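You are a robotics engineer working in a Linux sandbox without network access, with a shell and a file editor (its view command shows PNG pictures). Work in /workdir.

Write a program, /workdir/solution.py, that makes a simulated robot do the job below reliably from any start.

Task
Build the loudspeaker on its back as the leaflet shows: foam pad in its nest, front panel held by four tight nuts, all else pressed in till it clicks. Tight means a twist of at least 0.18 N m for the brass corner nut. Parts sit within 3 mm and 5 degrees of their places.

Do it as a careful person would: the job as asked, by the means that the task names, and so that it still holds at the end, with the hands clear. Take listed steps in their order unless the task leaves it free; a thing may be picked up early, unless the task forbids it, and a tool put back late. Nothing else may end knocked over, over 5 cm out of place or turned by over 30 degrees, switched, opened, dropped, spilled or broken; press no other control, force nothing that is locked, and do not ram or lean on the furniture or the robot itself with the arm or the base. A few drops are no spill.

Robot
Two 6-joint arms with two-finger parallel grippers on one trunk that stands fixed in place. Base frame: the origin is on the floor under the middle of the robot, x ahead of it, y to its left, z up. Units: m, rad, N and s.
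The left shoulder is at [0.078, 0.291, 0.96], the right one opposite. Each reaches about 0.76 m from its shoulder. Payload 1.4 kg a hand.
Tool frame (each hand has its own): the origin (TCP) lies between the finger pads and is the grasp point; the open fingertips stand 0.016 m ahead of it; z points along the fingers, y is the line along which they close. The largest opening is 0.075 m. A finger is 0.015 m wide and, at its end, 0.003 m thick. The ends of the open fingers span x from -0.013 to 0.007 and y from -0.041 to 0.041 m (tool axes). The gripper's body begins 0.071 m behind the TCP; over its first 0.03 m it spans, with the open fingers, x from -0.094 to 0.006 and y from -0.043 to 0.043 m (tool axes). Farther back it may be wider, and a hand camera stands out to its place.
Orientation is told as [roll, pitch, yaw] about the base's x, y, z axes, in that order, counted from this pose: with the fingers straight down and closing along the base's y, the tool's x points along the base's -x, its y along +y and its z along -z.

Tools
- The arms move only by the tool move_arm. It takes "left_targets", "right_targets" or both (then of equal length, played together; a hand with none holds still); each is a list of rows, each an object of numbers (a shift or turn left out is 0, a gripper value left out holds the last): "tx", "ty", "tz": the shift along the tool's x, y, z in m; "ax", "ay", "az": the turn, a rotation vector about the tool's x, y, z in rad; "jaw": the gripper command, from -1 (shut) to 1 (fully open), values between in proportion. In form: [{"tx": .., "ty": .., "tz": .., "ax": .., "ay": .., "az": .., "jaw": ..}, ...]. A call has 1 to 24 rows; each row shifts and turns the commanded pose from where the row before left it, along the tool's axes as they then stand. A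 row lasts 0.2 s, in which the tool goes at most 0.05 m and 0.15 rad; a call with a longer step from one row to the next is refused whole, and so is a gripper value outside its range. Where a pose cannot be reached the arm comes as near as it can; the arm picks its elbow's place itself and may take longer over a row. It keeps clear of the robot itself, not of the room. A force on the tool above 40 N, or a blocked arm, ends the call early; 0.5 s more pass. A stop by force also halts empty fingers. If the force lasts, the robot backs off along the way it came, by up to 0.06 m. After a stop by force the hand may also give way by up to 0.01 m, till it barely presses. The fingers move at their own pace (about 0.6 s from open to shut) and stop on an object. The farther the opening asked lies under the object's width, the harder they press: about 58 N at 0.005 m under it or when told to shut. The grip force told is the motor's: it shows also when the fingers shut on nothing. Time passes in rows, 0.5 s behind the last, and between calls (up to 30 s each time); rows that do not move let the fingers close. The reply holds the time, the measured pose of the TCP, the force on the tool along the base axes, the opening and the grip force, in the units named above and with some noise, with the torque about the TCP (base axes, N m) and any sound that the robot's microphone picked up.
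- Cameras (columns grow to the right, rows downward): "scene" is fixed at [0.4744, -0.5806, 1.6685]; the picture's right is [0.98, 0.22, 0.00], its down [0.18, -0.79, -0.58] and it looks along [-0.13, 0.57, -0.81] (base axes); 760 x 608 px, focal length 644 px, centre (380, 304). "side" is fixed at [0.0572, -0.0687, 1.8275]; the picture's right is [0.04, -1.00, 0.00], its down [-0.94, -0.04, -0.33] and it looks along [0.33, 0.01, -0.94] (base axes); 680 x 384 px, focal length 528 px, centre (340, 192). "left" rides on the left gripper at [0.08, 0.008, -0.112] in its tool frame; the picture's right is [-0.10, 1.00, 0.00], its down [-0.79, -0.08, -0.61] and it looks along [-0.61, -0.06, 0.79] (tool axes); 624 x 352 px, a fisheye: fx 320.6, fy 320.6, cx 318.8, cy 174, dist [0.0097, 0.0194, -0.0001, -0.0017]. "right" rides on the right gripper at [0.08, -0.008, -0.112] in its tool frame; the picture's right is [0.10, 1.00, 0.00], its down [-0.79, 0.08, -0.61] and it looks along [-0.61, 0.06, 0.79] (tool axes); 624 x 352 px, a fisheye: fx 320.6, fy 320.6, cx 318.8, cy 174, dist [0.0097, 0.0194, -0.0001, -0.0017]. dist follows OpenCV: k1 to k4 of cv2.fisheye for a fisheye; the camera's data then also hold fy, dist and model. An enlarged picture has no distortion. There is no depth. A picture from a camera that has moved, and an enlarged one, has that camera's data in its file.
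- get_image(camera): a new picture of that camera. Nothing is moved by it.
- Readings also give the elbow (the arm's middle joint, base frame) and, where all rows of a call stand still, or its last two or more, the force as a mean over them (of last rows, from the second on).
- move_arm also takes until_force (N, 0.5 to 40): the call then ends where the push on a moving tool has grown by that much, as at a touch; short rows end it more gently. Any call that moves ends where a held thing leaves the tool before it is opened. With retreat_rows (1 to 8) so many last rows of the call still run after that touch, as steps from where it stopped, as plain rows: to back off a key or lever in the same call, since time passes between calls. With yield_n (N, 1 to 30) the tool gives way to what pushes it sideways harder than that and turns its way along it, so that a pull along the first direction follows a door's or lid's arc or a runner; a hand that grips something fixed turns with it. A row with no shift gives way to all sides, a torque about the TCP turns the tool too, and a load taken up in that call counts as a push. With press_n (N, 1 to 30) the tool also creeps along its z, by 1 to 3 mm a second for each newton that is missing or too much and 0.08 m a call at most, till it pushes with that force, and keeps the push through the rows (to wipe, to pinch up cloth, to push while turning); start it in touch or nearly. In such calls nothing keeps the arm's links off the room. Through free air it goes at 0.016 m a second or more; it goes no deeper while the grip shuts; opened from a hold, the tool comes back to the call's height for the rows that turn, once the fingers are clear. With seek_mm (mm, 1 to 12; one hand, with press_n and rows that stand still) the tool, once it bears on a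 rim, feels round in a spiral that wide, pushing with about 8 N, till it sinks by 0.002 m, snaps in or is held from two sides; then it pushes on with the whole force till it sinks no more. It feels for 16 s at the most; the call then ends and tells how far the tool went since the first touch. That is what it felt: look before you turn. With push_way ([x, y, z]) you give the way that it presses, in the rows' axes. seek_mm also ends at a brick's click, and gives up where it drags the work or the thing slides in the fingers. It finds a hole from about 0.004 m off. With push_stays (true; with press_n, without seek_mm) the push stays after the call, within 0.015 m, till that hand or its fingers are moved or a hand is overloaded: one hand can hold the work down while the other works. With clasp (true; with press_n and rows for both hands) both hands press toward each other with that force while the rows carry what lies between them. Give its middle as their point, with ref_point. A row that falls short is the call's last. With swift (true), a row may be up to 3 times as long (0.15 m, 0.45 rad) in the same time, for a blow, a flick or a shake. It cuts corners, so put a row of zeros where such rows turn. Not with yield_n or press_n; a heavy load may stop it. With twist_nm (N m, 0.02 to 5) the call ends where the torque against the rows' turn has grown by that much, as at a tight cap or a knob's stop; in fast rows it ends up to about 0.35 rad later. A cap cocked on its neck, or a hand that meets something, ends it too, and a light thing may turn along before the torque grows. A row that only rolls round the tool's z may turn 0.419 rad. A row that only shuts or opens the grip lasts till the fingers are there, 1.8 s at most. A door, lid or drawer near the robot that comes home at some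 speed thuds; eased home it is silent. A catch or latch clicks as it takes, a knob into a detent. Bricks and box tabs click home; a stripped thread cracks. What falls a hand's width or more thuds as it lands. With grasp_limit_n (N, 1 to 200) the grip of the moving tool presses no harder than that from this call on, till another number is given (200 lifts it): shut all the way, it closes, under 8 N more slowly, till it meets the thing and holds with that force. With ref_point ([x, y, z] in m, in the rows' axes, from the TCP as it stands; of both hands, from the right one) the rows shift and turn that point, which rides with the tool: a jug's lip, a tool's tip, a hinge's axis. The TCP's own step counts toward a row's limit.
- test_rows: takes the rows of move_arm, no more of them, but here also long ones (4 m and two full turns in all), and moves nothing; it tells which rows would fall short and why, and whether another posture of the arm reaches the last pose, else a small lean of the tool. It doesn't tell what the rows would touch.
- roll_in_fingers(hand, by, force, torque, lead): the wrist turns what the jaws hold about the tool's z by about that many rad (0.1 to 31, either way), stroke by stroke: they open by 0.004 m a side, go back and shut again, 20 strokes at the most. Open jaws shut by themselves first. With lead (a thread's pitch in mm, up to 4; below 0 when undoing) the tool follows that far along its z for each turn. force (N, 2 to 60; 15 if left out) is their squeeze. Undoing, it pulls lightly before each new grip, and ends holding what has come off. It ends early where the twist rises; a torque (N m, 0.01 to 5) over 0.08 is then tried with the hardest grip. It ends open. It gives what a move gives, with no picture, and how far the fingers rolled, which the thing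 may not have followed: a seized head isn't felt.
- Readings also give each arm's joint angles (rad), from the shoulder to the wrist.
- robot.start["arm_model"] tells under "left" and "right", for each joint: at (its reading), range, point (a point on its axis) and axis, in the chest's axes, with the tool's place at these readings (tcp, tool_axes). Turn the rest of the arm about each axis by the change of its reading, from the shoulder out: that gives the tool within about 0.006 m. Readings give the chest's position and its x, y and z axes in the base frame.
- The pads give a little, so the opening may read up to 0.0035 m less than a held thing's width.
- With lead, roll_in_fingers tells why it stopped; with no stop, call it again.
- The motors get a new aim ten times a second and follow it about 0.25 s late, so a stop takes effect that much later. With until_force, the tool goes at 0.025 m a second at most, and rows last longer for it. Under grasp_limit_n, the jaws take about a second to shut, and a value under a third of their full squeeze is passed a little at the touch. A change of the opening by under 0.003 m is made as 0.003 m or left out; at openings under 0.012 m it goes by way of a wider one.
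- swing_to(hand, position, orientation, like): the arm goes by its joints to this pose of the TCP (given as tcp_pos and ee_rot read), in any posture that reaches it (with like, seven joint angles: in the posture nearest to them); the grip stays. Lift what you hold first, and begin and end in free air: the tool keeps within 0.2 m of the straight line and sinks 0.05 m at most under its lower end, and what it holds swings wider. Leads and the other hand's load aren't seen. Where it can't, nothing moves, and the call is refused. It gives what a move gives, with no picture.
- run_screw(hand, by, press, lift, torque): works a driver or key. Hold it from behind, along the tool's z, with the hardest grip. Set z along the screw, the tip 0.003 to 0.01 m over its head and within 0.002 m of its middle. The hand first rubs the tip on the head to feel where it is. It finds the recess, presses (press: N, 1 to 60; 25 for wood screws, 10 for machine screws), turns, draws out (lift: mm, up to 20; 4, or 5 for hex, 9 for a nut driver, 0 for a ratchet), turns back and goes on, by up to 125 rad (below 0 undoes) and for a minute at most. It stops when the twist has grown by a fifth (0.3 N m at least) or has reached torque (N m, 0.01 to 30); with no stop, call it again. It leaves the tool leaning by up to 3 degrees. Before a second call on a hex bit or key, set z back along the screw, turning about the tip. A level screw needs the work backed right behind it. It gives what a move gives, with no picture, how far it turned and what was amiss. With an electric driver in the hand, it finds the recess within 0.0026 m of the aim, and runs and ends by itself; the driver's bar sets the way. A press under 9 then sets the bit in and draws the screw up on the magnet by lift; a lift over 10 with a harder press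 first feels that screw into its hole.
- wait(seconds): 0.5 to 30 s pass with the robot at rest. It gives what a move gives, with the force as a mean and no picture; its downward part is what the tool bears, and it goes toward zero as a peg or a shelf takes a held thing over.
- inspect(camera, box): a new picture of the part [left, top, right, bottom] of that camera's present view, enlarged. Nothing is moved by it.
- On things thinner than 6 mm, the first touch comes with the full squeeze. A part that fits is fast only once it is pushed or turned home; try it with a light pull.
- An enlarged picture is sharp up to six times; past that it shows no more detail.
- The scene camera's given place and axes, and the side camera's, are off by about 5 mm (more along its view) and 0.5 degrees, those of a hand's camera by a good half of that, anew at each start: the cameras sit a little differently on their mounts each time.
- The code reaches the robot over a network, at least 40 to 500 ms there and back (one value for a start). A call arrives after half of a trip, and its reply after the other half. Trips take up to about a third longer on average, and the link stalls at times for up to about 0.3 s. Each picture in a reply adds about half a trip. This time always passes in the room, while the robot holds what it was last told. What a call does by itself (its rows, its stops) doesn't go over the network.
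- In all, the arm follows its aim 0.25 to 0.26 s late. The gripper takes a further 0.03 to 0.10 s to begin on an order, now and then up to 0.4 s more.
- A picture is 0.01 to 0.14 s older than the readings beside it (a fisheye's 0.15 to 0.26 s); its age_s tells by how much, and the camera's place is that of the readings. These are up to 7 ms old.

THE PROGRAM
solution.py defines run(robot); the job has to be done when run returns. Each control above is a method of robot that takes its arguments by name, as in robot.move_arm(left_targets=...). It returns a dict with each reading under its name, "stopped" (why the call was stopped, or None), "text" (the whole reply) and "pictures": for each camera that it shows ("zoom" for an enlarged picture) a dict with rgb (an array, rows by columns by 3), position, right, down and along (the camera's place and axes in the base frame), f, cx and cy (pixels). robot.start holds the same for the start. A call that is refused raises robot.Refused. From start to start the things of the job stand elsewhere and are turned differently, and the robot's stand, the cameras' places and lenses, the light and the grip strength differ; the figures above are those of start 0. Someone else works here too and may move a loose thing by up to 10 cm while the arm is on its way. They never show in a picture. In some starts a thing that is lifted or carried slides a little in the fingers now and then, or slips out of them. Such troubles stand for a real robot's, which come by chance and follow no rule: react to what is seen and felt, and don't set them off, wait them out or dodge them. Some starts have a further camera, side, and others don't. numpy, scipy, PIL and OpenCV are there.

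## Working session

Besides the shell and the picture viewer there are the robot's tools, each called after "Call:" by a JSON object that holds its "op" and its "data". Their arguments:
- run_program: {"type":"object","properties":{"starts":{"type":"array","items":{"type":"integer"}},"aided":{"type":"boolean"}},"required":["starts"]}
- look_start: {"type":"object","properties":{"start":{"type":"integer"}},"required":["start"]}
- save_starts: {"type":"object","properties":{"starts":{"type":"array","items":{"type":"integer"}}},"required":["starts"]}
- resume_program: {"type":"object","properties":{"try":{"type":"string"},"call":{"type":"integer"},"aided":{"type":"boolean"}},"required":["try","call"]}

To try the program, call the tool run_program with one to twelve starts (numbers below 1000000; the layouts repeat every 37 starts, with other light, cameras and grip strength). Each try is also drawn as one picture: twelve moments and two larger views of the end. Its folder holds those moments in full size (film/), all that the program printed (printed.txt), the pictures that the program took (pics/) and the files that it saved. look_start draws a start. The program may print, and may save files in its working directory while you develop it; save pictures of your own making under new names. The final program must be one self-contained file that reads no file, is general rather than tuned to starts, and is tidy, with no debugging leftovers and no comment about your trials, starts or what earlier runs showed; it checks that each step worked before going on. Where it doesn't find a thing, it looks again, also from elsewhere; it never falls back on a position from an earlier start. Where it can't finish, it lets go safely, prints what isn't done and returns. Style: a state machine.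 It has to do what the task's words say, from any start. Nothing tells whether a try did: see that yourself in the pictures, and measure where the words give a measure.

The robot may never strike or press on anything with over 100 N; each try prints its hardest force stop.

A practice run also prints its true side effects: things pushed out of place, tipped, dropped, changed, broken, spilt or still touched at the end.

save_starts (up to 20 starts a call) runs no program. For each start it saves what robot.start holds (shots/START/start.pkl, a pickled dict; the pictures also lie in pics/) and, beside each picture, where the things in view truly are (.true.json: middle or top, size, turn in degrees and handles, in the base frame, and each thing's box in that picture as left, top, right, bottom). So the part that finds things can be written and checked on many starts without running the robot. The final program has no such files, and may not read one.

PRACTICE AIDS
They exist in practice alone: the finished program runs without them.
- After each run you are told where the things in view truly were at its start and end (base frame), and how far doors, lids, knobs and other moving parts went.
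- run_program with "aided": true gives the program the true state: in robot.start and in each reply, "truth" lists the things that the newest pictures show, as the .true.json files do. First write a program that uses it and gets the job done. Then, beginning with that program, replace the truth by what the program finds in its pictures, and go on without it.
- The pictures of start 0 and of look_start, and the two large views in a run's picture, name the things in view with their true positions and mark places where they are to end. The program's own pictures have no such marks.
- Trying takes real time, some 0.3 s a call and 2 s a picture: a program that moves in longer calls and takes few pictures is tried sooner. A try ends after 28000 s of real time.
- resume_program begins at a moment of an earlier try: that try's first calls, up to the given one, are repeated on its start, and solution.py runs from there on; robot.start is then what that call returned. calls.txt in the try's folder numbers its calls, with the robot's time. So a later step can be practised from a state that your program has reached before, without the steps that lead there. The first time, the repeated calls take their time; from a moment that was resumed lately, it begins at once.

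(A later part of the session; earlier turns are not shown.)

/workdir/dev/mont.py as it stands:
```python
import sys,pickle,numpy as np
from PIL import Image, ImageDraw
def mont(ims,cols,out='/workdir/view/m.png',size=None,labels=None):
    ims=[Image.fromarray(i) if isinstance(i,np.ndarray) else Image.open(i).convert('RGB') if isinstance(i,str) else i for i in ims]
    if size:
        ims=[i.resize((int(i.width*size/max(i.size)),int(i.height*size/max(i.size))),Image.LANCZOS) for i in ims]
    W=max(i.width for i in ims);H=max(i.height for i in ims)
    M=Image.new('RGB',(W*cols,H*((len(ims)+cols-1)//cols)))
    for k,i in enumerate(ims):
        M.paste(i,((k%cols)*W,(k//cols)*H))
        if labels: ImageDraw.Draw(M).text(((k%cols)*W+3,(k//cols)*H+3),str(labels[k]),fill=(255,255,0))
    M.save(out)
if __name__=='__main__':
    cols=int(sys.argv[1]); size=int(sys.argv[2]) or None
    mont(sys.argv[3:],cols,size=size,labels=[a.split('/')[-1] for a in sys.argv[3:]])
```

```bash
cd /workdir && cat src/30_models.py src/40_arm.py
```

```text
# ---------------------------------------------------------------- the things of the job (mm)

CORNERS = [(1, 1), (1, -1), (-1, -1), (-1, 1)]
BOARD_THICKNESS, FLOOR, RIM, FACE, STUD_TOP = 10.5, 10.0, 84.0, 93.0, 105.0
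STUDS = [(97 * i, 57 * j) for i, j in CORNERS]
HOLES = [(-36, 0, 43), (70, 0, 16.5), (37, 44, 12.4), (37, -44, 12.4)]
PANEL_REST = (0, 178, 14)


def board_shape():
    """The work board with its pegs and the rails under the panel; the origin is on its top."""
    s = Shape().rect((-146.7, -377), (146.7, 377), 0)
    for y in (-215, -270):
        s.cylinder(-28, y, 7, 0, 16)
    return s


def cabinet_shape():
    s = Shape()
    s.rect((-109.8, -70), (109.8, 70), RIM).rect((-109.8, -70), (109.8, 70), 0).rect((-99.6, -59.6), (99.6, 59.6), RIM)
    s.box((-110, -70, 0), (110, 70, FLOOR)).circle(52, 16, FLOOR, 14.1).circle(52, -19, FLOOR, 7.6)
    for i in (1, -1):
        s.box((-109.8, 59.6 * i, 0), (109.8, 70 * i, RIM)).box((99.6 * i, -70, 0), (109.8 * i, 70, RIM))
    for i, j in CORNERS:
        s.line((109.8 * i, 70 * j, 0), (109.8 * i, 70 * j, RIM)).box((90 * i, 50 * j, 0), (100 * i, 60 * j, RIM))
        s.cylinder(97 * i, 57 * j, 3, RIM, STUD_TOP, "s")
        for grown in (0, 4):
            x, y, z = 52 + (22.8 + grown) * i, (35.7 + grown) * j, FLOOR + 6
            s.line((x, y, z), (x, 24.7 * j, z)).line((x, y, z), (52 + 11.8 * i, y, z))
    return s


def panel_shape():
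    holes = HOLES + [(x, y, 3.25) for x, y in STUDS]
    s = Shape().box((-110, -70, 0), (110, 70, FACE - RIM), "t", holes)
    for x, y, r in holes:
        s.circle(x, y, FACE - RIM, r)
        if r > 10:
            s.circle(x, y, 0, r)
    return s


def crossover_shape():
    s = Shape().box((-22, -35, 0), (22, 35, 3.7), "tsb").box((-20, -31.6, 3.7), (-14.1, -2.1, 8.5), "t")
    s.cylinder(0, 16, 14.1, 26, 28, "tb").cylinder(0, 16, 13.5, 5.7, 26, "s").cylinder(0, 16, 14.1, 3.7, 5.7)
    return s.cylinder(0, -19, 11, 3.7, 10, "tTs", 8.5)


def capacitor_shape():
    return Shape().cylinder(0, 0, 8, 0.6, 31.4, "s").cylinder(0, 0, 7.3, 0, 32, "tb")


def foam_shape():
    return Shape().box((-39.8, -24.6, 0), (39.8, 24.6, 25.8), "tsb")


def nut_shape():
    return Shape().cylinder(0, 0, 11.5, 0, 11, "tsbT", 3.3)


def tube_shape():
    s = Shape().cylinder(0, 0, 10.9, 0, 1.5, "bB", 9.4).cylinder(0, 0, 12.05, 1.5, 30, "s", 9.5)
    return s.cylinder(0, 0, 15, 30, 39, "tsbT", 9.5)


def tweeter_shape():
    s = Shape().cylinder(0, 0, 15.8, 0, 15, "sb").cylinder(0, 0, 22, 15, 25, "tsb")
    return s.circle(0, 0, 25, 11.2).cylinder(0, 0, 8, 25, 30)


def woofer_shape():
    s = Shape().cylinder(0, 0, 25.7, 0, 14, "sb").cylinder(0, 0, 28, 14, 30).cylinder(0, 0, 40, 34, 41)
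    s.cylinder(0, 0, 50, 41.3, 44.3, "tbT", 41).circle(0, 0, 42, 34.4)
    return s.cylinder(0, 0, 11, 41.3, 55, "s").cylinder(0, 0, 7, 55, 64)


def ring_shape():
    return Shape().cylinder(0, 0, 51, 0, 9, "tbTB", 42)


# A finger's cut at several depths: tool z, x of its slanting edge, thickness.
FINGER = np.array([(16, -7.5, 3), (2, -17, 5), (-11, -28, 7), (-25, -43, 12.5), (-38, -57, 18), (-58, -85, 28),
                   (-72, -95, 30)])


def finger_shape():
    """The outline of the open fingers as their own camera sees it, in tool axes."""
    outline = np.array([(-38.6, 38.65, -21.6), (-22.6, 37.15, -6.6), (-12.6, 36.85, 5.4), (-6.1, 36.8, 13.4),
                        (6.4, 36.85, 16), (6.4, 39.8, 16), (6.9, 41.85, 2.4), (7.4, 43.65, -10.6), (7.4, 49.3, -24.6),
                        (7.4, 54.85, -37.6)])
    s = Shape()
    for points in (outline, outline * [1, -1, 1]):
            s.line(a, b)
    return s


def hand_hulls(opening, spare):
    """Convex pieces that hold the fingers and the gripper's body, in tool axes, grown by `spare` mm."""
    pieces = [[(x, side * (opening * 500 + y), z + spare * (z > 15)) for z, back, thick in pair
               for x in (back - spare, 7.5 + spare) for y in (-spare, thick + spare)]
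              for side in (1, -1) for pair in zip(FINGER, FINGER[1:])]
    pieces.append([(x, y, z) for x in (-97, 10) for y in (-48, 48) for z in (-68 + spare, -100)])
    return [np.array(piece) * MM for piece in pieces]


def hand_points(opening):
    """Points all over the hand and its camera, closest together at the fingertips, in tool axes."""
    points = []
    for z in (16, 12, 7, 1, -6, -14, -23, -34, -46, -58, -70):
        back, thick = (np.interp(-z, -FINGER[:, 0], FINGER[:, k]) for k in (1, 2))
        xs = np.linspace(back, 7, 3 + int(-back / 20))
        ys = (0, thick) if thick < 12 else (0, thick / 2, thick)
        points += [(x, side * (opening * 500 + y), z) for x in xs for y in ys for side in (1, -1)]
    points += [(x, y, -69) for x in np.linspace(-96, 9, 7) for y in np.linspace(-45, 45, 5)]
    points += [(x, y, z) for x, y in [(-96, -45), (-96, 0), (-96, 45), (10, -45), (10, 0), (10, 45)] for z in (-85, -103)]
    points += [p + (-44, 0, z) for p in 42 * around(8) for z in (-135, -175, -215)]
    points += [(x, y, z) for x in (62, 82, 102) for y in (-26, 0, 26) for z in (-95, -135)]
    points += [(x, y, -118) for x in (15, 38) for y in (-14, 14)]
    return np.array(points) * MM


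# ---------------------------------------------------------------- one arm

JOINTS = [0, 1, 3, 4, 5, 6]
SQUARE = np.array([0, 0, np.pi / 2, 0, np.pi / 2, 0])
STIFFNESS = np.array([80.0, 80, 80, 10, 10, 10])
LINK_MASS = np.array([1.3, 0.9, 0.45, 0.4, 0.7])
MAX_OPENING = 0.075
# Calibration: joint zeros, sag, backlash, shift and tilt of the base, shift and tilt of the hand.
CAL_SPREAD = np.r_[[.02, .02, .02, .04, .05, .06], [1e-6, 1e-3, 3e-3, 6e-3, 8e-3, 1e-6], [1e-6] * 3, .012, 1e-6, 1e-6,
                   [7e-4] * 6, [.012] * 3, [.015] * 2, [.004] * 3, [.004] * 2]
CAL_USUAL = np.r_[[0] * 6, [0, 1e-3, 2e-3, 5e-3, 5e-3, 0], [0] * 3, .008, 0, 0,
                  [-2.2e-3, -1.3e-3, -2e-4, -4e-4, -1.5e-3, -1.2e-3], [0] * 10]


class Chain:
    """The kinematics of an arm as its readings tell them."""

    def __init__(self, start, side):
        model = start["arm_model"][side]
        chest = np.array(start["chest position"])
        self.range = np.array(model["range"])[JOINTS]
        self.zero = np.array(model["at"])[JOINTS]
        self.points = np.array(model["point"])[JOINTS] + chest
        self.axes = unit(np.array(model["axis"])[JOINTS])
        u, _, vt = np.linalg.svd(np.array(model["tool_axes"]).T)
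        self.tool = pose(u @ vt, np.array(model["tcp"]) + chest)
        self.tool, self.points, self.axes = self.links(SQUARE)
        self.zero = SQUARE
        self.sense = np.sign((self.axes * [Z, Y, Y, Y, Z, X]).sum(1))
        self.base, self.shoulder, elbow, pitch = self.points[:4]
        wrist = np.r_[self.points[4, :2], self.points[5, 2]]
        self.wrist_in_tool = moved(inv(self.tool), wrist)
        self.lengths = [np.linalg.norm(d) for d in (elbow - self.shoulder, pitch - elbow, wrist - pitch)]
        self.crook = np.arctan2(*(pitch - elbow)[[0, 2]])

    def links(self, q):
        """The tool's pose, and a point on each joint's axis with that axis."""
        R, p, points, axes = np.eye(3), np.zeros(3), np.empty((6, 3)), np.empty((6, 3))
        for i in range(6):
            points[i], axes[i] = R @ self.points[i] + p, R @ self.axes[i]
            R = R @ turn(self.axes[i] * (q[i] - self.zero[i]))
            p = points[i] - R @ self.points[i]
        return pose(R, p) @ self.tool, points, axes

    def jacobian(self, q):
        T, points, axes = self.links(q)
        return T, np.vstack([np.cross(axes, T[:3, 3] - points).T, axes.T])

    def solve(self, T):
        """Joint angles for many poses at once, and how far they stay inside the arm's limits (rad)."""
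        upper, fore, neck = self.lengths
        w = T[..., :3, :3] @ self.wrist_in_tool + T[..., :3, 3] - self.base
        a1 = np.arctan2(w[..., 1], w[..., 0])
        M = turn(np.multiply.outer(-a1, Z)) @ T[..., :3, :3] @ self.tool[:3, :3].T
        pitch = np.arctan2(-M[..., 2, 0], M[..., 0, 0])
        r = np.hypot(w[..., 0], w[..., 1]) - (self.shoulder - self.base)[0] - neck * np.cos(pitch)
        h = w[..., 2] - (self.shoulder - self.base)[2] + neck * np.sin(pitch)
        c = (r * r + h * h - upper ** 2 - fore ** 2) / (2 * upper * fore)
        bend = np.arccos(np.clip(c, -1, 1))
        a2 = np.arctan2(r, h) - np.arctan2(fore * np.sin(bend), upper + fore * np.cos(bend))
        a3 = bend - self.crook
        q = SQUARE + self.sense * np.stack([a1, a2, a3, wrap(pitch - a2 - a3), np.arcsin(np.clip(M[..., 1, 0], -1, 1)),
                                            np.arctan2(-M[..., 1, 2], M[..., 1, 1])], -1)
        room = np.minimum(q - self.range[:, 0], self.range[:, 1] - q)
        room[..., 2] = np.minimum(room[..., 2], bend - 0.3 - 3 * np.maximum(c - 1, 0))
        room[..., 4] -= 0.25
        return q, room.min(-1)

    def exact(self, T):
        q = self.solve(T)[0]
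        C, J = self.jacobian(q)
        return q + np.linalg.solve(J.T @ J + 1e-6 * np.eye(6), J.T @ gap(C, T))

    def weight(self, q):
        """The torque that the arm's own weight puts on each joint."""
        T, p, axes = self.links(q)
        middles = np.array([(p[1] + p[2]) / 2, (p[2] + p[3]) / 2, p[4], p[5], moved(T, [-0.044, 0, -0.09])])
        return np.array([np.cross(LINK_MASS[max(i - 1, 0):] @ (middles[max(i - 1, 0):] - p[i]), -9.81 * Z) @ axes[i]
                         for i in range(6)])


class Calibration:
    """Where the hand truly is at given joint readings, learnt from what its camera sees."""

    def __init__(self, chain):
        self.chain, self.values, self.seen = chain, CAL_USUAL.copy(), []
        self.cov = np.diag(CAL_SPREAD ** 2)

    def terms(self, q, slack):
        load = self.chain.weight(q)
        return np.hstack([np.eye(6), np.diag(load), np.diag(np.tanh(load / 0.03)), np.diag(slack)])

    def ends(self):
        v = self.values
        R = turn(np.r_[v[27:29], 0])
        base = pose(R, v[24:27] + self.chain.shoulder - R @ self.chain.shoulder)
        return base, pose(turn(np.r_[v[32:34], 0]), v[29:32])

    def true(self, q, slack):
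        base, hand = self.ends()
        return base @ self.chain.links(q + self.terms(q, slack) @ self.values[:24])[0] @ hand

    def rough_joints(self, T):
        """Joint readings for many true poses, sag and backlash left out, with the room to the limits."""
        base, hand = self.ends()
        q, room = self.chain.solve(inv(base) @ T @ inv(hand))
        q = q - self.values[:6]
        return q, np.minimum(room, np.minimum(q - self.chain.range[:, 0], self.chain.range[:, 1] - q).min(-1))

    def joints(self, T, slack):
        base, hand = self.ends()
        true = q = self.chain.exact(inv(base) @ T @ inv(hand))
        for _ in range(2):
            q = true - self.terms(q, slack) @ self.values[:24]
        return q

    def slopes(self, q, slack):
        T, J = self.chain.jacobian(q + self.values[:6])
        lever = T[:3, 3] - self.chain.shoulder
        return np.c_[J @ self.terms(q, slack), np.eye(6)[:, :3], np.r_[np.cross(X, lever), X], np.r_[np.cross(Y, lever), Y],
                     np.r_[T[:3, :3], np.zeros((3, 3))], np.r_[np.zeros((3, 2)), T[:3, :2]]]

    def doubt(self, q, slack):
        """Covariance of the hand's true pose."""
        A = self.slopes(q, slack)
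        return A @ self.cov @ A.T + np.diag([5e-4] * 3 + [2e-3] * 3) ** 2

    def learn(self, q, slack, T, cov):
        self.seen.append((q, slack, T, np.linalg.inv(cov + np.diag([3e-4] * 3 + [1.2e-3] * 3) ** 2)))
        for rounds in range(4):
            H = np.diag(CAL_SPREAD ** -2.0)
            g = H @ (CAL_USUAL - self.values)
            for q, slack, T, W in self.seen:
                A, e = self.slopes(q, slack), gap(self.true(q, slack), T)
                W = W / (1 + (e @ W @ e / 25 if rounds else 0))
                H, g = H + A.T @ W @ A, g + A.T @ W @ e
            self.cov = np.linalg.inv(H)
            self.values = self.values + self.cov @ g


# A moving joint trails its command by its sag plus or minus its play (rad); both are learnt on the way.
USUAL_SAG = np.array([0, -3.5, -3, 0, 0, 0]) * 1e-3
USUAL_PLAY = np.array([7.5, 25, 14, 16, 12.5, 13]) * 1e-3
ZOOMS = {"wide": 210, "normal": 160, "close": 100}


class Arm:
    """Moves one arm by its joints, allowing for their friction, and takes pictures with its camera."""

    def __init__(self, robot, side):
        self.robot, self.side = robot, side
        self.chain = Chain(robot.start, side)
        self.calibration = Calibration(self.chain)
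        self.q = None
        self.read(robot.start)
        self.aim, self.way, self.lost = self.q.copy(), np.zeros(6), True
        self.sag, self.play_width, self.load = USUAL_SAG.copy(), USUAL_PLAY.copy(), 0.0
        picture = robot.start["pictures"][side]
        self.camera = inv(self.reading) @ View(picture).T
        self.lens = picture["f"], picture["cx"], picture["cy"]
        self.grip_frame, self.finger_doubt = np.eye(4), 6.0

    def read(self, reply):
        side = self.side
        self.reply = reply
        self.reading = pose(Rotation.from_euler("xyz", reply[f"{side}_ee_rot"]).as_matrix() @ FINGERS_DOWN,
                            reply[f"{side}_tcp_pos"])
        before, self.q = self.q, self.chain.exact(self.reading)
        if before is not None:
            pulled = self.aim - self.q - self.lead(np.zeros(6))
            self.way = np.where((np.abs(self.q - before) > 0.002) | (np.abs(pulled) > 0.7 * self.play_width),
                                np.sign(pulled), self.way)
        self.force = np.array(reply[f"{side}_force"])
        self.opening, self.squeeze = reply[f"{side}_gripper_width"], reply[f"{side}_grasp_force"]
        return reply

    @property
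    def T(self):
        """Where the hand truly is."""
        return self.calibration.true(self.q, self.way) @ self.grip_frame

    def joints(self, T, way=np.zeros(6)):
        return self.calibration.joints(T @ inv(self.grip_frame), way)

    def bearing(self, q, force, point=None, torque=np.zeros(3)):
        """How far the commands must lead the joints for the hand to push with this force at this point."""
        T, J = self.chain.jacobian(q)
        lever = np.zeros(3) if point is None else T[:3, :3] @ point
        return J.T @ np.r_[force, np.cross(lever, force) + torque] / STIFFNESS

    def lead(self, way):
        return self.sag + way * self.play_width + self.bearing(self.q, self.load * Z)

    def rows(self, aims, pace):
        """Rows for move_arm along straight lines in joint space, each with the aim that it ends at."""
        rows = []
        for last, aim in zip([self.aim] + aims, aims):
            count, size = 1, np.inf
            while size > pace:
                path = np.linspace(last, aim, count + 1)
                poses = np.array([self.chain.links(q)[0] for q in path])
                steps = inv(poses[:-1]) @ poses[1:]
                shifts, turns = steps[:, :3, 3], rotvec(steps[:, :3, :3])
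                size = max(np.linalg.norm(shifts, axis=1).max() / 0.048, np.linalg.norm(turns, axis=1).max() / 0.145,
                           np.abs(aim - last).max() / count / 0.17)
                count = max(count + 1, int(count * size / pace))
            rows += [(q, dict(zip(("tx", "ty", "tz", "ax", "ay", "az"), values)))
                     for q, values in zip(path[1:], np.c_[shifts, turns].tolist())]
        return rows

    def play(self, aims, rest=0, pace=1.0, opening=None, **options):
        """Commands the joints through the aims, then rests for some rows."""
        rows = self.rows(list(aims) + [aims[-1]] * rest, pace)
        if opening is not None:
            rows[0][1]["jaw"] = float(np.clip(2 * opening / MAX_OPENING - 1, -1, 1))
        for first in range(0, len(rows), 24):
            batch = rows[first:first + 24]
            reply = self.robot.move_arm(**{f"{self.side}_targets": [row for _, row in batch]}, **options)
            self.aim = batch[-1][0]
            self.read(reply)
            if reply["stopped"] or "out of reach" in reply["text"]:
                self.aim, self.lost = self.q + self.lead(np.zeros(6)), True
                raise Stopped(reply["stopped"] or "the arm cannot get there")

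    def swing_to(self, q):
        """Sets the command anew, in free air."""
        T = self.chain.links(q)[0]
        angles = Rotation.from_matrix(T[:3, :3] @ FINGERS_DOWN).as_euler("xyz")
        self.aim, self.lost = q, False
        self.read(self.robot.swing_to(hand=self.side, position=T[:3, 3].tolist(), orientation=angles.tolist()))

    def follow(self, path, rest=2, pace=1.0, extra=0.0, free=True, **options):
        """Takes the joints along a path, each command leading its joint by what friction holds back."""
        aims, way, run = [], np.zeros(6), np.zeros(6)
        for last, q in zip([self.q] + list(path), path):
            step = q - last
            now = np.where(np.abs(step) > 0.0008, np.sign(step), way)
            run, way = np.abs(step) + run * (now == way), now
            if not aims:
                aims.append(last + self.lead(0.8 * way) + extra)
            aims.append(q + self.lead(way) + extra)
        self.play(aims, rest, pace, **options)
        if free and rest >= 2:
            miss = np.where(run > 0.012, np.clip(path[-1] - self.q, -0.03, 0.03), 0)
            self.sag += 0.3 * miss
            self.play_width = np.clip(self.play_width + 0.12 * way * miss, 0.5 * USUAL_PLAY, 2 * USUAL_PLAY)

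    def glide(self, T, **options):
        """Takes the hand to T on a straight line."""
        far = gap(self.T, T)
        count = int(max(np.linalg.norm(far[:3]) / 0.016, np.linalg.norm(far[3:]) / 0.08)) + 1
        way = np.sign(self.joints(T) - self.q)
        self.follow([self.joints(P, way) for P in blend(self.T, T, np.arange(1, count + 1) / count)], **options)

    def trim(self, point, goal, within, tries=7):
        """Brings a point of the hand (tool axes) to the goal, moving only the shoulder's lift and the wrist."""
        used, extra, last = [1, 3, 4], np.zeros(6), np.zeros(6)
        for _ in range(tries):
            miss = goal - moved(self.T, point)
            if np.linalg.norm(miss[:2]) < within and abs(miss[2]) < 2 * within:
                return True
            J = self.chain.jacobian(self.q)[1]
            J = (J[:3] + np.cross(J[3:].T, self.T[:3, :3] @ point).T)[:, used]
            step = np.zeros(6)
            step[used] = np.linalg.solve(J, miss)
            step[used] *= np.abs(step[used]) * np.linalg.norm(J, axis=0) > np.array([1.5, 0.5, 0.5]) * within
            extra = np.where(step * last > 0, extra + 0.7 * step, 0)
            aim = self.q + step + extra + self.lead(np.sign(step))
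            self.play([(aim + self.q + self.lead(np.sign(step) * 0.5)) / 2, aim], rest=2)
            last = step
        return False

    def set_opening(self, opening, **options):
        return self.play([self.aim], opening=opening, **options)

    def look(self, zoom="normal", at=None):
        """A picture from the hand's camera, centred on a point if one is given."""
        f, cx, cy = self.lens
        half, middle = ZOOMS[zoom], np.array([cx, cy])
        if at is not None:
            c = moved(inv(self.T @ inv(self.grip_frame) @ self.camera), at)
            middle = middle + f * unit(c[:2]) * np.arctan2(np.linalg.norm(c[:2]), c[2])
        size = np.array([half, min(half, 60)])
        middle = np.clip(middle, size, np.array([624, 352]) - size)
        box = np.r_[middle - size, middle + size].round().astype(int).tolist()
        view = View(self.robot.inspect(camera=self.side, box=box)["pictures"]["zoom"])
        view.T = self.calibration.true(self.q, self.way) @ inv(self.reading) @ view.T
        view.cover([moved(self.T, hull) for hull in hand_hulls(self.opening, self.finger_doubt)])
        return view

    def learn_from(self, view, landmarks, blockers=()):
        """Corrects the calibration, and the view's pose, by things whose places are known."""
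        hand = self.calibration.true(self.q, self.way)
        twists = np.linalg.cholesky(self.calibration.doubt(self.q, self.way))
        found = fit([view], landmarks, hand[:3, 3], twists, blockers)
        if found.score < 0.42 or found.count < 60:
            return False
        self.calibration.learn(self.q, self.way, inv(found.move) @ hand, np.linalg.inv(found.information + np.eye(6)))
        view.T = inv(found.move) @ view.T
        return True

    def find_fingers(self, views):
        """Learns where the open fingers are from views whose poses are given in the hand's axes."""
        tries = [fit(views, [(finger_shape(), np.eye(4))], np.zeros(3), spreads(np.eye(3) * size, np.eye(3) * 0.003))
                 for size in (0.003, 0.004, 0.005)]
        best = max(tries, key=lambda found: found.score)
        if best.score > 0.5:
            self.grip_frame, self.finger_doubt = best.move, 1.5
        return best.score > 0.5
```

```bash
cd /workdir && cat src/50_scene.py src/60_plan.py
```

```text
# ---------------------------------------------------------------- what stands where, and how to hold it

Grasps = namedtuple("Grasps", "G width cost")
PAD_POINTS = [(-1, 6), (-1, 10), (2, 12), (-4, 12)]


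def pinches(points, headings, leans, banks, width, cost=0.0, lowest=None):
    """Tool poses that put a point of the pads on a point of the part; `lowest` bounds the fingertips from below."""
    rows = np.array([(*p, h, lean, bank, *pad) for p in points for h in headings for lean in leans for bank in banks
                     for pad in PAD_POINTS], float)
    R = leaning(*(rows[:, 3:6].T * DEG))
    pad = np.c_[rows[:, 6], np.zeros(len(rows)), rows[:, 7]]
    p = rows[:, :3] - np.einsum("nij,nj->ni", R, pad)
    cost = cost + 0.06 * (rows[:, 7] - 6) + (rows[:, 5] / 14) ** 2
    keep = np.ones(len(rows), bool)
    if lowest is not None:
        tips = np.array([(x, y * (width / 2 + 3), 16) for x in (-7.5, 7) for y in (1, -1)])
        keep = (p[:, 2:] + R[:, 2] @ tips.T).min(1) >= lowest
    return Grasps(pose(R, p * MM)[keep], np.full(keep.sum(), width * MM), cost[keep])


def joined(*grasps):
    return Grasps(*(np.concatenate(column) for column in zip(*grasps)))


class Kind:
    """A sort of part. `turns`: it looks the same after 1/turns of a turn about its axis (0: after any)."""

    def __init__(self, name, shape, turns, grasps=None, entry=0.0, lying=0.0):
        self.name, self.shape, self.turns, self.grasps, self.entry = name, shape, turns, grasps, entry * MM
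        self.corners = shape.corners()
        self.lying, self.reach = lying * DEG, np.linalg.norm(self.corners[:, :2], axis=1).max()
        self.middle = np.array([0, 0, self.corners[:, 2].max() / 2])

    def spins(self):
        count = self.turns or 24
        return spin(np.arange(count) * 2 * np.pi / count)


def make_kinds():
    leans, banks, any_lean = range(-20, 51, 5), (-10, 0, 10), range(-135, 136, 5)
    web = np.degrees(np.arctan2(44, 73))
    panel = joined(
        pinches([(30, 0, 5)], (90, -90), leans, banks, 46.5, lowest=-7),
        pinches([(-36, 56.5, 5), (-36, -56.5, 5)], (0, 180), leans, banks, 27, 0.8, lowest=-7),
        pinches([(-94.5, 0, 5)], (90, -90), leans, banks, 31, 1.5, lowest=-7),
        *(pinches([(13.6, 29.9 * j, 5)], (web * j + 90, web * j - 90), leans, banks, 30, 0.4, lowest=-7) for j in (1, -1)))
    return {kind.name: kind for kind in (
        Kind("cabinet", cabinet_shape(), 1),
        Kind("crossover", crossover_shape(), 1, pinches([(0, 16, 21)], range(0, 360, 10), leans, (0,), 28, lowest=11), 6),
        Kind("capacitor", capacitor_shape(), 0, pinches([(0, 0, z) for z in (10, 16, 21, 26)], (0,), any_lean, (0,), 16), 6.3, 90),
        Kind("foam", foam_shape(), 2, pinches([(x, 0, 17) for x in (-12, 0, 12)], (0, 180), leans, banks, 50, lowest=8), 7),
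        Kind("panel", panel_shape(), 1, panel, STUD_TOP - RIM),
        Kind("nut", nut_shape(), 0, pinches([(0, 0, z) for z in (7, 9)], (0,), leans, (0,), 23, lowest=2), STUD_TOP - FACE),
        Kind("tube", tube_shape(), 0, joined(pinches([(0, 0, z) for z in (10, 16)], (0,), any_lean, (0,), 24),
                                             pinches([(0, 0, 34)], (0,), any_lean, (0,), 30)), 30, 84.3),
        Kind("tweeter", tweeter_shape(), 0, pinches([(0, 0, z) for z in (21, 23)], (0,), leans, (0,), 44, lowest=17), 15),
        Kind("woofer", woofer_shape(), 0, pinches([(0, 0, z) for z in (51, 54)], (0,), leans, (0,), 22, lowest=45.5), 41.3),
        Kind("ring", ring_shape(), 0, pinches([(0, 46.5 * j, z) for j in (1, -1) for z in (6.5, 8)], (0,), leans, banks, 9,
                                              lowest=2), 1))}


class Thing:
    def __init__(self, kind, T):
        self.kind, self.T, self.fitted = kind, T, False

    @property
    def part(self):
        return self.kind.shape, self.T

    @property
    def middle(self):
        return moved(self.T, self.kind.middle)


class Relief:
    """The heights of everything on the table, to tell how clear of it a hand is."""
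    ORIGIN, SIZE, MARGINS = np.array([-0.05, -0.8]), (1000, 1600), (0, 2, 4, 7, 12, 18)

    def __init__(self, board, parts):
        top = board[2, 3]
        self.ground = np.full(self.SIZE, top - BOARD_THICKNESS * MM, np.float32)
        self.stamp(self.ground, Shape().box((-150, -380, -10), (150, 380, 0)), board)
        heights = np.full(self.SIZE, top - 0.1, np.float32)
        behind = Shape()
        for x in range(153, 400, 15):
            behind.box((x, -900, 0), (600, 900, np.clip(1.9 * (x - 140), 95, 275)))
        trunk = Shape().box((-50, -460, 0), (150, 460, 885))
        for y in (-300, 300):
            trunk.cylinder(60, y, 65, 0, 1050)
        for shape, T in parts + [(behind, board), (trunk, np.eye(4))]:
            self.stamp(heights, shape, T)
        self.layers = [heights]
        for inner, outer in zip(self.MARGINS, self.MARGINS[1:]):
            disc = cv2.getStructuringElement(cv2.MORPH_ELLIPSE, (2 * (outer - inner) + 1,) * 2)
            self.layers.append(cv2.dilate(self.layers[-1], disc))

    def cells(self, points):
        return np.clip(((points[..., :2] - self.ORIGIN) / MM + 0.5).astype(int), 0, np.array(self.SIZE) - 1)

    def stamp(self, heights, shape, T):
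        for corners, holes in shape.hulls():
            corners = moved(T, corners)
            cells = self.cells(corners)
            low, high = cells.min(0), cells.max(0) + 1
            mask = np.zeros(high - low, np.uint8)
            cv2.fillConvexPoly(mask, cv2.convexHull((cells - low)[:, ::-1].astype(np.int32)), 1)
            for x, y, r in holes if abs(T[2, 2]) > 0.99 else ():
                centre = self.cells(moved(T, [x, y, 0])) - low
                cv2.circle(mask, (int(centre[1]), int(centre[0])), int(r / MM), 0, -1)
            patch = heights[low[0]:high[0], low[1]:high[1]]
            patch[mask > 0] = np.maximum(patch[mask > 0], corners[:, 2].max())

    def height(self, points, layer=0):
        i, j = np.moveaxis(self.cells(np.asarray(points)), -1, 0)
        return np.maximum(self.ground[i, j], self.layers[layer][i, j])

    def clearance(self, poses, points):
        """For each pose: how far the points stay from the things, and how far above the table or board."""
        world = points @ np.swapaxes(poses[:, :3, :3], 1, 2) + poses[:, None, :3, 3]
        cells, z = self.cells(world), world[..., 2]
        index = cells[..., 0] * self.SIZE[1] + cells[..., 1]
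        clear = np.full(z.shape, -1.0)
        for margin, layer in zip(self.MARGINS, self.layers):
            clear = np.maximum(clear, np.minimum(z - layer.ravel()[index], (margin + 0.5) * MM))
        return clear.min(1), (z - self.ground.ravel()[index]).min(1)


class Scene:
    def __init__(self, kinds, board):
        self.kinds, self.board, self.board_shape = kinds, board, board_shape()
        self.things = []

    def all(self, name):
        return [thing for thing in self.things if thing.kind.name == name]

    @property
    def cabinet(self):
        return self.all("cabinet")[0]

    def parts(self, *without):
        return [thing.part for thing in self.things if thing not in without] + [(self.board_shape, self.board)]

    def relief(self, *without):
        return Relief(self.board, self.parts(*without))


# ---------------------------------------------------------------- planning

SPARE_OPENINGS = (0.022, 0.011)
Move = namedtuple("Move", "cost arm G width pick place")
Stand = namedtuple("Stand", "T opening")


def awkwardness(arm, relief, poses, opening, lift, floor=0.0015):
    """What it costs to have the hand at each pose: infinite where it cannot be, or cannot come straight down."""
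    cost = np.full(len(poses), np.inf)
    index = np.flatnonzero(poses[:, 2, 2] < -0.45)
    if len(index):
        room = np.minimum(*(arm.calibration.rough_joints(shift(0, 0, up) @ poses[index])[1] for up in (0, lift)))
        index, room = index[room > 0.04], room[room > 0.04]
    if len(index):
        clear, above = relief.clearance(poses[index], hand_points(opening))
        lean = np.arccos(np.minimum(-poses[index, 2, 2], 1))
        cost[index] = np.where((clear > 0.0018) & (above > floor),
                               (0.005 / np.maximum(clear, 1e-4)) ** 2 + 0.1 / room + (lean / 0.6) ** 2, np.inf)
    return cost


def stands(arm, relief, kind, T, lift, spares=SPARE_OPENINGS):
    """For each grasp of a part at T: the least cost, with the hand's pose and opening at that cost."""
    grasps, spins = kind.grasps, kind.spins()
    poses = T @ spins[None] @ grasps.G[:, None]
    cost, opening = np.full(poses.shape[:2], np.inf), np.zeros(poses.shape[:2])
    skew = np.abs(poses[..., 2, 1])
    for width in np.unique(grasps.width):
        for extra, spare in enumerate(spares):
            rows = (grasps.width == width)[:, None] & (skew < 0.4) & (cost > 1.5)
            wide = min(width + spare, MAX_OPENING)
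            now = awkwardness(arm, relief, poses[rows], wide, lift) + 0.6 * extra + (skew[rows] / 0.3) ** 2
            opening[rows] = np.where(now < cost[rows], wide, opening[rows])
            cost[rows] = np.minimum(now, cost[rows])
    best = np.arange(len(cost)), cost.argmin(1)
    return cost[best], poses[best], opening[best]


def lifted(arm, q, rise):
    """The joints with the hand higher: straight up as far as the arm reaches, then by the shoulder alone."""
    T = arm.chain.links(q)[0]
    rises = np.linspace(rise, 0, 9)
    straight = rises[np.argmax(np.r_[arm.chain.solve(shift(np.outer(rises[:-1], Z)) @ T)[1] > 0.02, True])]
    q = arm.chain.exact(shift(0, 0, straight) @ T) if straight else q.copy()
    q[1] += (rise - straight) / arm.chain.jacobian(q)[1][2, 1]
    return q


def route(arm, relief, goal, points):
    """Joint aims that lead to the goal: up, across and down, as low as is safe."""
    start = arm.q
    heights = [arm.calibration.true(q, 0 * q)[2, 3] for q in (start, goal)]
    for level in np.arange(min(heights), 1.12, 0.02):
        ends = [lifted(arm, q, max(level - z, 0)) for q, z in zip((start, goal), heights)]
        line = np.linspace(*ends, 3 + int(np.abs(ends[1] - ends[0]).max() / 0.04))
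        poses = np.array([arm.calibration.true(q, 0 * q) for q in line]) @ arm.grip_frame
        clear, above = relief.clearance(poses, points)
        far = np.linalg.norm(poses[-1, :3, 3] - poses[0, :3, 3]) + 0.1 * np.abs(ends[1] - ends[0]).max()
        if min(clear.min(), above.min()) > np.clip(0.25 * far, 0.004, 0.018):
            halfway = [lifted(arm, q, max(level - z, 0) / 2) for q, z in zip((start, goal), heights)]
            aims = [start, halfway[0], *ends, halfway[1], goal]
            return [b for a, b in zip(aims, aims[1:]) if np.abs(a - b).max() > 1e-4] or [goal]
    raise Trouble("no free way for the hand")


def resting(kind, spot, heading=None):
    """The pose of a part that stands on the spot, or lies there with its top end towards the heading."""
    if heading is None:
        return shift(spot)
    T = spin(heading) @ pose(turn(Y * kind.lying)) @ shift(-kind.middle)
    return shift(spot - Z * moved(T, kind.corners)[:, 2].min()) @ T


def free_spots(scene, relief, arms, room):
    """Level places with room to set a part down, a few handy ones for each arm and for both."""
    grid = [(x, y, 0) for x in range(-120, 121, 20) for y in range(-350, 351, 20)]
    spots = moved(scene.board, np.array(grid) * MM)
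    rings = np.vstack([r * around(12) for r in np.arange(0, 0.075, 0.012)])
    level = np.abs(relief.height(spots[:, None] + rings, 3) - spots[:, 2:]) < 0.002
    free = np.where(level, 0.08, np.linalg.norm(rings, axis=1)).min(1)
    spots, free = spots[free > room], free[free > room]
    reach = np.array([np.linalg.norm((spots - arm.chain.base)[:, :2], axis=1) for arm in arms])
    chosen = []
    for worth in [free - 0.4 * np.abs(r - 0.33) for r in reach for _ in range(2)] + [0.3 * free - reach.max(0)]:
        for other in chosen:
            worth = np.where(np.linalg.norm(spots - other, axis=1) < 0.05, -np.inf, worth)
        if len(worth) and np.isfinite(worth.max()):
            chosen.append(spots[worth.argmax()])
    return chosen


REGRASP_COST, PICK_LIFT = 4.0, 0.035


def plan_move(scene, arms, thing, seat, lift):
    """The first move of the cheapest way to bring a part to its seat, setting it down in between if need be."""
    kind, relief = thing.kind, scene.relief(thing)

    def table(T, up=PICK_LIFT):
        return [stands(arm, relief, kind, T, up) for arm in arms]

    def best(a, b):
        options = []
        for arm, here, there in zip(arms, a, b):
            cost = here[0] + there[0] + kind.grasps.cost
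            g = cost.argmin()
            options.append(Move(cost[g], arm, kind.grasps.G[g], kind.grasps.width[g],
                                Stand(here[1][g], here[2][g]), Stand(there[1][g], there[2][g])))
        return min(options, key=lambda move: move.cost)

    start, goal = table(thing.T), table(seat, lift)
    first = best(start, goal)
    total, final = first.cost, True
    if total > 3 * REGRASP_COST:
        spots = free_spots(scene, relief, arms, kind.reach + 0.012)
        stops = [table(resting(kind, spot)) for spot in spots]
        onward = [best(stop, goal).cost + REGRASP_COST for stop in stops]
        for attempt in range(2):
            for stop, rest in zip(stops, onward):
                move = best(start, stop)
                if move.cost + rest < total:
                    total, first, final = move.cost + rest, move, False
            if attempt or total < 5 * REGRASP_COST or not kind.lying:
                break
            lying = [table(resting(kind, spot, heading)) for spot in spots for heading in np.arange(12) * 30 * DEG]
            onward = [min(best(stop, later).cost + rest + REGRASP_COST for later, rest in zip(stops, onward))
                      for stop in lying]
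            stops = lying
    if not np.isfinite(total):
        raise Trouble(f"no way to take the {kind.name} to its place")
    return first, final
```

```bash
cd /workdir && cat dev/exp.py dev/lib.py solution.py; ls runs/014_start2 runs/014_start2/pics | head -80; tail -15 runs/014_start2/calls.txt | cut -c1-300
```

```text
from lib import *
SEAT=dict(crossover=[(52,0,10)],capacitor=[(52,-19,13.7)],foam=[(-45,0,10)],panel=[(0,0,84)],nut=[(x,y,93) for x,y in STUDS],tube=[(37,44,63),(37,-44,63)],tweeter=[(70,0,78)],woofer=[(-36,0,51.7)],ring=[(-36,0,96)])
NAMES={'pad':'foam','board':'crossover'}
def hl(T):
    h=np.degrees(np.arctan2(-T[0,1],T[1,1])); f=spin(-h*DEG)[:3,:3]@T[:3,2]; return '%.0f/%.0f/%.0f'%(h,np.degrees(np.arctan2(f[0],-f[2])),np.degrees(np.arcsin(T[2,1])))
def said(r): return [l for l in r['text'].split('\n') if not l.startswith(('left','right','chest','time'))]
class Exp:
    def __init__(s,robot,state=None):
        s.r=robot; s.K=make_kinds(); s.arms=[Arm(robot,x) for x in ('left','right')] if state is None else None; s.n=0; s.views=[]
        if state: return s.restore(state)
        s.L,s.R=s.arms; tr=robot.start['truth']
        c=[t for t in tr if 'cabinet' in t['name']][0]['centre']; s.W=W=shift(c[0],c[1],0.7705); s.S=Scene(s.K,W)
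        for t in tr:
            n=t['name'].split()[-1]; n=NAMES.get(n,n)
            if n in s.K and 'work' not in t['name']:
                k=s.K[n]; T=shift(t['centre'])@spin((t['yaw']+90)*DEG)@pose(turn(Y*t['tilt']*DEG))@shift(-k.middle)
                if n=='cabinet': T=W
                if n=='panel': T=W@shift(0,.178,.014)
                s.S.things.append(Thing(k,T))
        for a in s.arms: a.swing_to(a.joints(s.parked(a)))
    def save(s,name='state.pkl'):
        pickle.dump(dict(W=s.W,things=[(t.kind.name,t.T,t.fitted) for t in s.S.things],arms=[{k:v for k,v in a.__dict__.items() if k not in('robot',)} for a in s.arms]),open(name,'wb'))
        print('SAVED',name,s.r.wait(seconds=.5)['time'])
    def restore(s,name):
        import lib; sys.modules.setdefault('lib',lib)
        d=pickle.load(open(name,'rb')); s.W=d['W']; s.S=Scene(s.K,s.W); s.arms=[]
        for n,T,f in d['things']: t=Thing(s.K[n],T); t.fitted=f; s.S.things.append(t)
        for x in d['arms']: a=Arm.__new__(Arm); a.__dict__.update(x); a.robot=s.r; s.arms.append(a)
        s.L,s.R=s.arms
    def parked(s,a): return radial(a,(0.22,0.52*np.sign(a.chain.base[1]),1.03),5)
    def travel(s,a,T,held=None,H=None,opening=None):
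        for o in s.arms:
            if o is not a and np.linalg.norm(o.T[:3,3]-s.parked(o)[:3,3])>.03: s.travel2(o,s.parked(o))
        s.travel2(a,T,held,H,opening)
    def travel2(s,a,T,held=None,H=None,opening=None):
        pts=hand_points(max(a.opening,opening or 0))
        if held: pts=np.vstack([pts,moved(H,held.kind.corners)])
        a.follow(route(a,s.S.relief(held),a.joints(T),pts),opening=opening)
        if a.lost: a.swing_to(a.aim)
    def calibrate(s,a):
        sg=np.sign(a.chain.base[1]); marks=[s.S.cabinet.part,(s.S.board_shape,s.W),s.S.all('panel')[0].part]; V=[]
        for p,h,l,b in (((-60,60,200),-20,5,0),((0,20,150),0,25,0),((-70,170,170),-60,0,0),((-20,-40,160),10,20,10),((-20,270,150),-75,15,-15),((-130,90,140),0,10,0),((10,120,150),-50,30,10),((-70,200,160),-120,-12,0)):
            T=pose(leaning(sg*h*DEG,l*DEG,sg*b*DEG),moved(s.W,np.array(p)*[1,sg,1]*MM))
            if a.chain.solve(T)[1]<.05: continue
            s.travel(a,T); v=a.look('wide'); u=loadv(dumpv(v)); u.T=inv(a.T)@v.T; u.free=np.ones_like(u.free); V.append(u); a.learn_from(v,marks)
        print('fingers',a.find_fingers(V[:4]),a.grip_frame[:3,3]*1000)
    def keep(s,v,parts,tag):
        s.n+=1; cv2.imwrite(f'my{s.n:03d}_{tag}.jpg',overlay(v,parts)[...,::-1])
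    def locate(s,a,t,v,size=.004,brute=False,z=.001):
        bl=s.S.parts(t); c=t.middle; best=None
        for ang in (np.arange(0,360,20) if brute else [0]):
            T=shift(c)@spin(ang*DEG)@shift(-c)@t.T
            f=fit([v],[(t.kind.shape,T)],c,spreads(np.diag([size,size,z]),np.diag([.01,.01,.15 if brute else max(size*15,.01)])),bl)
            if best is None or f.score>best[0].score: best=(f,f.move@T)
        print('  locate',t.kind.name,'%.2f'%best[0].score,best[0].count,gap(t.T@shift(t.kind.middle),best[1]@shift(t.kind.middle))*1000)
        t.T=best[1]; s.keep(v,[t.part],t.kind.name); return best[0].score
    def inhand(s,a,t,H,v,size=.002,B=None):
        T=a.T@H; R=a.T[:3,:3]
        f=fit([v],[(t.kind.shape,T)],a.T[:3,3],spreads((R*[size,size/2,size]).T,(R*[.01,.04,.01]).T) if B is None else B,s.S.parts(t))
        H2=inv(a.T)@f.move@T; print('  in hand %.2f'%f.score,f.count,gap(H,H2)*1000); s.keep(v,[(t.kind.shape,a.T@H2)],'held'); return H2
    def inspect(s,t,brute=False):
        rel=s.S.relief(); best=None
        for a in s.arms:
            P=np.array([pose(leaning(h*DEG,l*DEG),t.middle+[0,0,up]) for h in range(0,360,15) for l in (0,10,20,30) for up in (.05,.08)])
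            c=awkwardness(a,rel,P,.075,0)+np.linalg.norm(a.chain.base-t.middle)+P[:,2,3]*10
            if best is None or c.min()<best[0]: best=(c.min(),a,P[c.argmin()])
        _,a,P=best; s.travel(a,P,opening=.075); return s.locate(a,t,a.look('close',at=t.middle),.008,brute)
    def pick(s,t,m,limit=None):
        a=m.arm; rel=inv(t.T)@m.pick.T; T0=t.T
        s.travel(a,shift(0,0,PICK_LIFT)@m.pick.T,opening=m.pick.opening)
        s.locate(a,t,a.look('close',at=t.middle),.003)
        T=shift(t.middle-moved(T0,t.kind.middle))@m.pick.T if not t.kind.turns else t.T@rel
        a.glide(shift(0,0,.012)@T); a.glide(T,pace=.3); e=gap(a.T,T)*1000
        a.trim(np.zeros(3),T[:3,3],.0012,3); print('  pick',hl(T),e,gap(a.T,T)[:3]*1000)
        a.set_opening(0,**({'grasp_limit_n':limit} if limit else {})); print('  width',a.opening,a.squeeze,said(a.reply))
        a.play([a.aim],rest=1)
        R=a.T[:3,:3]; H=s.inhand(a,t,inv(a.T)@t.T,a.look('close',at=t.middle),B=spreads(np.diag([.002,.002,.0007]),np.diag([.02,.02,.06])))
        a.glide(shift(0,0,PICK_LIFT)@T); print('  lifted',gap(a.T,shift(0,0,PICK_LIFT)@T)*1000,a.force,a.opening)
        return H
    def push(s,a,T,F,point,steps,tag='',ref=None):
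        """hand target T, force ramp"""
        for f in steps:
            q=a.q.copy(); d=a.bearing(q,-Z*f,point); way=np.sign(d)*(np.abs(d)>.004)
            a.play([(a.aim+q+d+a.lead(way))/2,q+d+a.lead(way)],rest=1)
            print('  push',tag,f,(moved(a.T,point)-ref)*1000,a.force,said(a.reply))
            if 'click' in a.reply['text']: break
    def relax(s,a): a.play([a.q+a.lead(np.zeros(6))],rest=1,pace=.3)
    def put(s,t,m,H,seat=None,off=(0,0),presses=(3,6,10,15,20,26,31),short=0):
        a=m.arm; k=t.kind; plan=m.place.T@inv(m.G)
        def hand(P):
            G=inv(H)
            if k.turns: return P@G
            R=swing((m.place.T@H)[:3,2],P[:3,2])@m.place.T[:3,:3]; return pose(R,moved(P,k.middle)-R@moved(H,k.middle))
        if seat is None:
            s.travel(a,shift(0,0,.02)@hand(plan),t,H); H=s.inhand(a,t,H,a.look('close',at=a.T[:3,3]))
            a.glide(shift(0,0,.006)@hand(plan)); a.glide(shift(0,0,-.001)@hand(plan),pace=.2,free=False)
        else:
            rel=inv(s.S.cabinet.T)@plan; rel[2,3]-=short; up=k.entry+.012
            s.travel(a,shift(0,0,up)@hand(s.S.cabinet.T@rel),t,H)
            for it in range(2):
                H=s.inhand(a,t,H,a.look('close',at=a.T[:3,3]),.001)
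                v=a.look('normal',at=moved(s.S.cabinet.T,rel[:3,3])); s.assembly(a,v,(k.shape,a.T@H),t)
                P=shift(off[0],off[1],0)@s.S.cabinet.T@rel
                if it==0: a.glide(shift(0,0,k.entry+.004)@hand(P),pace=.3)
            tip=H[:3,3]; ok=a.trim(tip,P[:3,3]+[0,0,k.entry+.003],.0005); print('  hover',hl(a.T),ok,(moved(a.T,tip)-P[:3,3])*1000,rotvec((a.T@H)[:3,:3]@P[:3,:3].T)*1000)
            P=s.S.cabinet.T@rel; ref=P[:3,3]
            q=a.q.copy(); q[1]+=-.006/a.chain.jacobian(q)[1][2,1]; a.follow([q],free=False); print('  entered',(moved(a.T,tip)-ref)*1000,a.force,said(a.reply))
            a.glide(shift(off[0],off[1],short)@hand(P),pace=.15,free=False); print('  down',(moved(a.T,tip)-ref)*1000,a.force,said(a.reply))
            s.push(a,None,None,tip,presses,k.name,ref); s.relax(a)
        t.T=a.T@H
        return H
    def release(s,t,m):
        a=m.arm; a.set_opening(m.place.opening,grasp_limit_n=200); a.glide(shift(0,0,.03)@a.T,pace=.5); s.locate(a,t,a.look('close',at=t.middle),.002,z=.002)
    def assembly(s,a,v,held,t=None):
        group=[x for x in s.S.things if x.fitted or x is s.S.cabinet]; c=a.T[:3,3]
        f=fit([v],[x.part for x in group],c,spreads(np.diag([.002,.002,.001]),np.diag([.004,.004,.01])),s.S.parts(t,*group)+([held] if held else []))
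        print('  cabinet %.2f'%f.score,f.count,(moved(f.move,c)-c)*1000,rotvec(f.move[:3,:3])*1000)
        for x in group: x.T=f.move@x.T
        s.keep(v,[x.part for x in group],'cab')
    def do(s,name,i=0,t=None,short=0,limit=None,release=True,**kw):
        t=t or [x for x in s.S.all(name) if not x.fitted][0]; k=t.kind; print('==',name,i)
        s.inspect(t,brute=name in('crossover','capacitor','tube','foam') and not hasattr(t,'seen')); t.seen=True
        for n in range(4):
            seat=s.S.cabinet.T@shift(np.array(SEAT[name][i])*MM); t0=time.time()
            m,final=plan_move(s.S,s.arms,t,shift(0,0,short)@seat,k.entry+.012); print(' plan',m.arm.side,'%.1f'%m.cost,final,hl(m.pick.T),hl(m.place.T),m.G[:3,3]*1000,'%.1fs'%(time.time()-t0))
            H=s.pick(t,m,limit); H=s.put(t,m,H,seat if final else None,short=short,**kw)
            if final and not release: return t,m,H
            s.release(t,m)
            if final: t.fitted=True; print('  result',(inv(seat)@t.T)[:3,3]*1000,np.degrees(tilt_of(t.T))); return t,m,H
import glob,pickle,time,json,sys
sys.path.insert(0,'/workdir/dev')
for _f in sorted(glob.glob('/workdir/src/[0-8]*.py')):
    exec(compile(open(_f).read(),_f,'exec'))
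np.set_printoptions(linewidth=200,suppress=True,precision=2)
from mont import mont
def overlay(v,parts,blockers=(),up=1,col=(255,0,255),img=None):
    if img is None:
        img=v.rgb.copy(); e=cv2.morphologyEx(v.free,cv2.MORPH_GRADIENT,np.ones((2,2),np.uint8))>0; img[e]=(0,255,255)
        img=cv2.resize(img,None,fx=up,fy=up,interpolation=cv2.INTER_CUBIC)
    for u in outline_in(v,parts,blockers,np.zeros(3))[0]:
        cv2.circle(img,tuple((((u+.5)*up-.5)*16).round().astype(int).tolist()),14*up,col,-1,cv2.LINE_AA,4)
    return img
def dumpv(v): return dict(rgb=v.rgb,f=v.f,centre=v.centre,T=v.T,free=v.free)
def loadv(d):
    v=View.__new__(View); v.__dict__.update(d); v.blurred={}; return v
def truth(start):
    return {(t['name'],tuple(t['centre'])):t for f in glob.glob(f'/workdir/shots/{start}/pics/*.true.json') for t in json.load(open(f))['things']}.values()
def radial(arm,p,lean,dh=0,bank=0):
    d=np.asarray(p)-arm.chain.base
    return pose(leaning(np.arctan2(d[1],d[0])+dh*DEG,lean*DEG,bank*DEG),p)
import sys; sys.path.insert(0,'/workdir/dev')
from exp import *
def run(robot):
    e=Exp(robot)
    for a in e.arms[::-1]: e.calibrate(a)
    e.save('s0.pkl')
    e.do('crossover'); e.save('s1.pkl')
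    e.do('capacitor'); e.save('s2.pkl')
    e.do('foam',limit=12); e.save('s3.pkl')
    e.do('panel',presses=(3,6,10)); e.save('s4.pkl')
runs/014_start2:
calls.txt
film
film.png
my001_crossover.jpg
my002_crossover.jpg
my003_held.jpg
my004_held.jpg
my005_cab.jpg
my006_held.jpg
my007_cab.jpg
my008_crossover.jpg
my009_capacitor.jpg
my010_capacitor.jpg
my011_held.jpg
my012_held.jpg
my013_capacitor.jpg
my014_capacitor.jpg
my015_held.jpg
my016_held.jpg
my017_cab.jpg
my018_held.jpg
my019_cab.jpg
my020_capacitor.jpg
my021_foam.jpg
my022_foam.jpg
my023_held.jpg
pics
printed.txt
s0.pkl
s1.pkl
s2.pkl
solution.py

runs/014_start2/pics:
000_left.json
000_left.png
000_right.json
000_right.png
000_scene.json
000_scene.png
000_side.json
000_side.png
005_zoom.json
005_zoom.png
007_zoom.json
007_zoom.png
010_zoom.json
010_zoom.png
012_zoom.json
012_zoom.png
015_zoom.json
015_zoom.png
019_zoom.json
019_zoom.png
022_zoom.json
022_zoom.png
024_zoom.json
024_zoom.png
027_zoom.json
027_zoom.png
029_zoom.json
029_zoom.png
032_zoom.json
032_zoom.png
035_zoom.json
035_zoom.png
039_zoom.json
039_zoom.png
045_zoom.json
045_zoom.png
050_zoom.json
050_zoom.png
051_zoom.json
051_zoom.png
054_zoom.json
054_zoom.png
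055_zoom.json
055_zoom.png
080_zoom.json
122 217.1 s move_arm
123 217.4 s inspect
124 223.1 s move_arm
125 223.3 s inspect
126 225.2 s move_arm
127 227.0 s move_arm
128 228.5 s move_arm
129 230.1 s move_arm
130 231.7 s move_arm
131 234.8 s move_arm
132 236.0 s move_arm
133 236.2 s inspect
134 238.4 s move_arm
135 244.2 s move_arm
136 245.6 s move_arm
```

```bash
cd /workdir && cat dev/mont.py; python3 - <<'E'
import sys; sys.path.insert(0,'dev')
import cv2,glob,numpy as np
fs=sorted(glob.glob('runs/014_start2/my*.jpg'))
ims=[cv2.resize(cv2.imread(f),(300,300),interpolation=cv2.INTER_AREA) for f in fs[3:23]]
for im,f in zip(ims,fs[3:]): cv2.putText(im,f.split('/')[-1][2:-4],(3,14),0,.45,(0,255,255),1)
cv2.imwrite('view/m.jpg',np.vstack([np.hstack(ims[i:i+5]) for i in range(0,20,5)]))
E
```

```text
import sys,pickle,numpy as np
from PIL import Image, ImageDraw
def mont(ims,cols,out='/workdir/view/m.png',size=None,labels=None):
    ims=[Image.fromarray(i) if isinstance(i,np.ndarray) else Image.open(i).convert('RGB') if isinstance(i,str) else i for i in ims]
    if size:
        ims=[i.resize((int(i.width*size/max(i.size)),int(i.height*size/max(i.size))),Image.LANCZOS) for i in ims]
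    W=max(i.width for i in ims);H=max(i.height for i in ims)
    M=Image.new('RGB',(W*cols,H*((len(ims)+cols-1)//cols)))
    for k,i in enumerate(ims):
        M.paste(i,((k%cols)*W,(k//cols)*H))
        if labels: ImageDraw.Draw(M).text(((k%cols)*W+3,(k//cols)*H+3),str(labels[k]),fill=(255,255,0))
    M.save(out)
if __name__=='__main__':
    cols=int(sys.argv[1]); size=int(sys.argv[2]) or None
    mont(sys.argv[3:],cols,size=size,labels=[a.split('/')[-1] for a in sys.argv[3:]])
```

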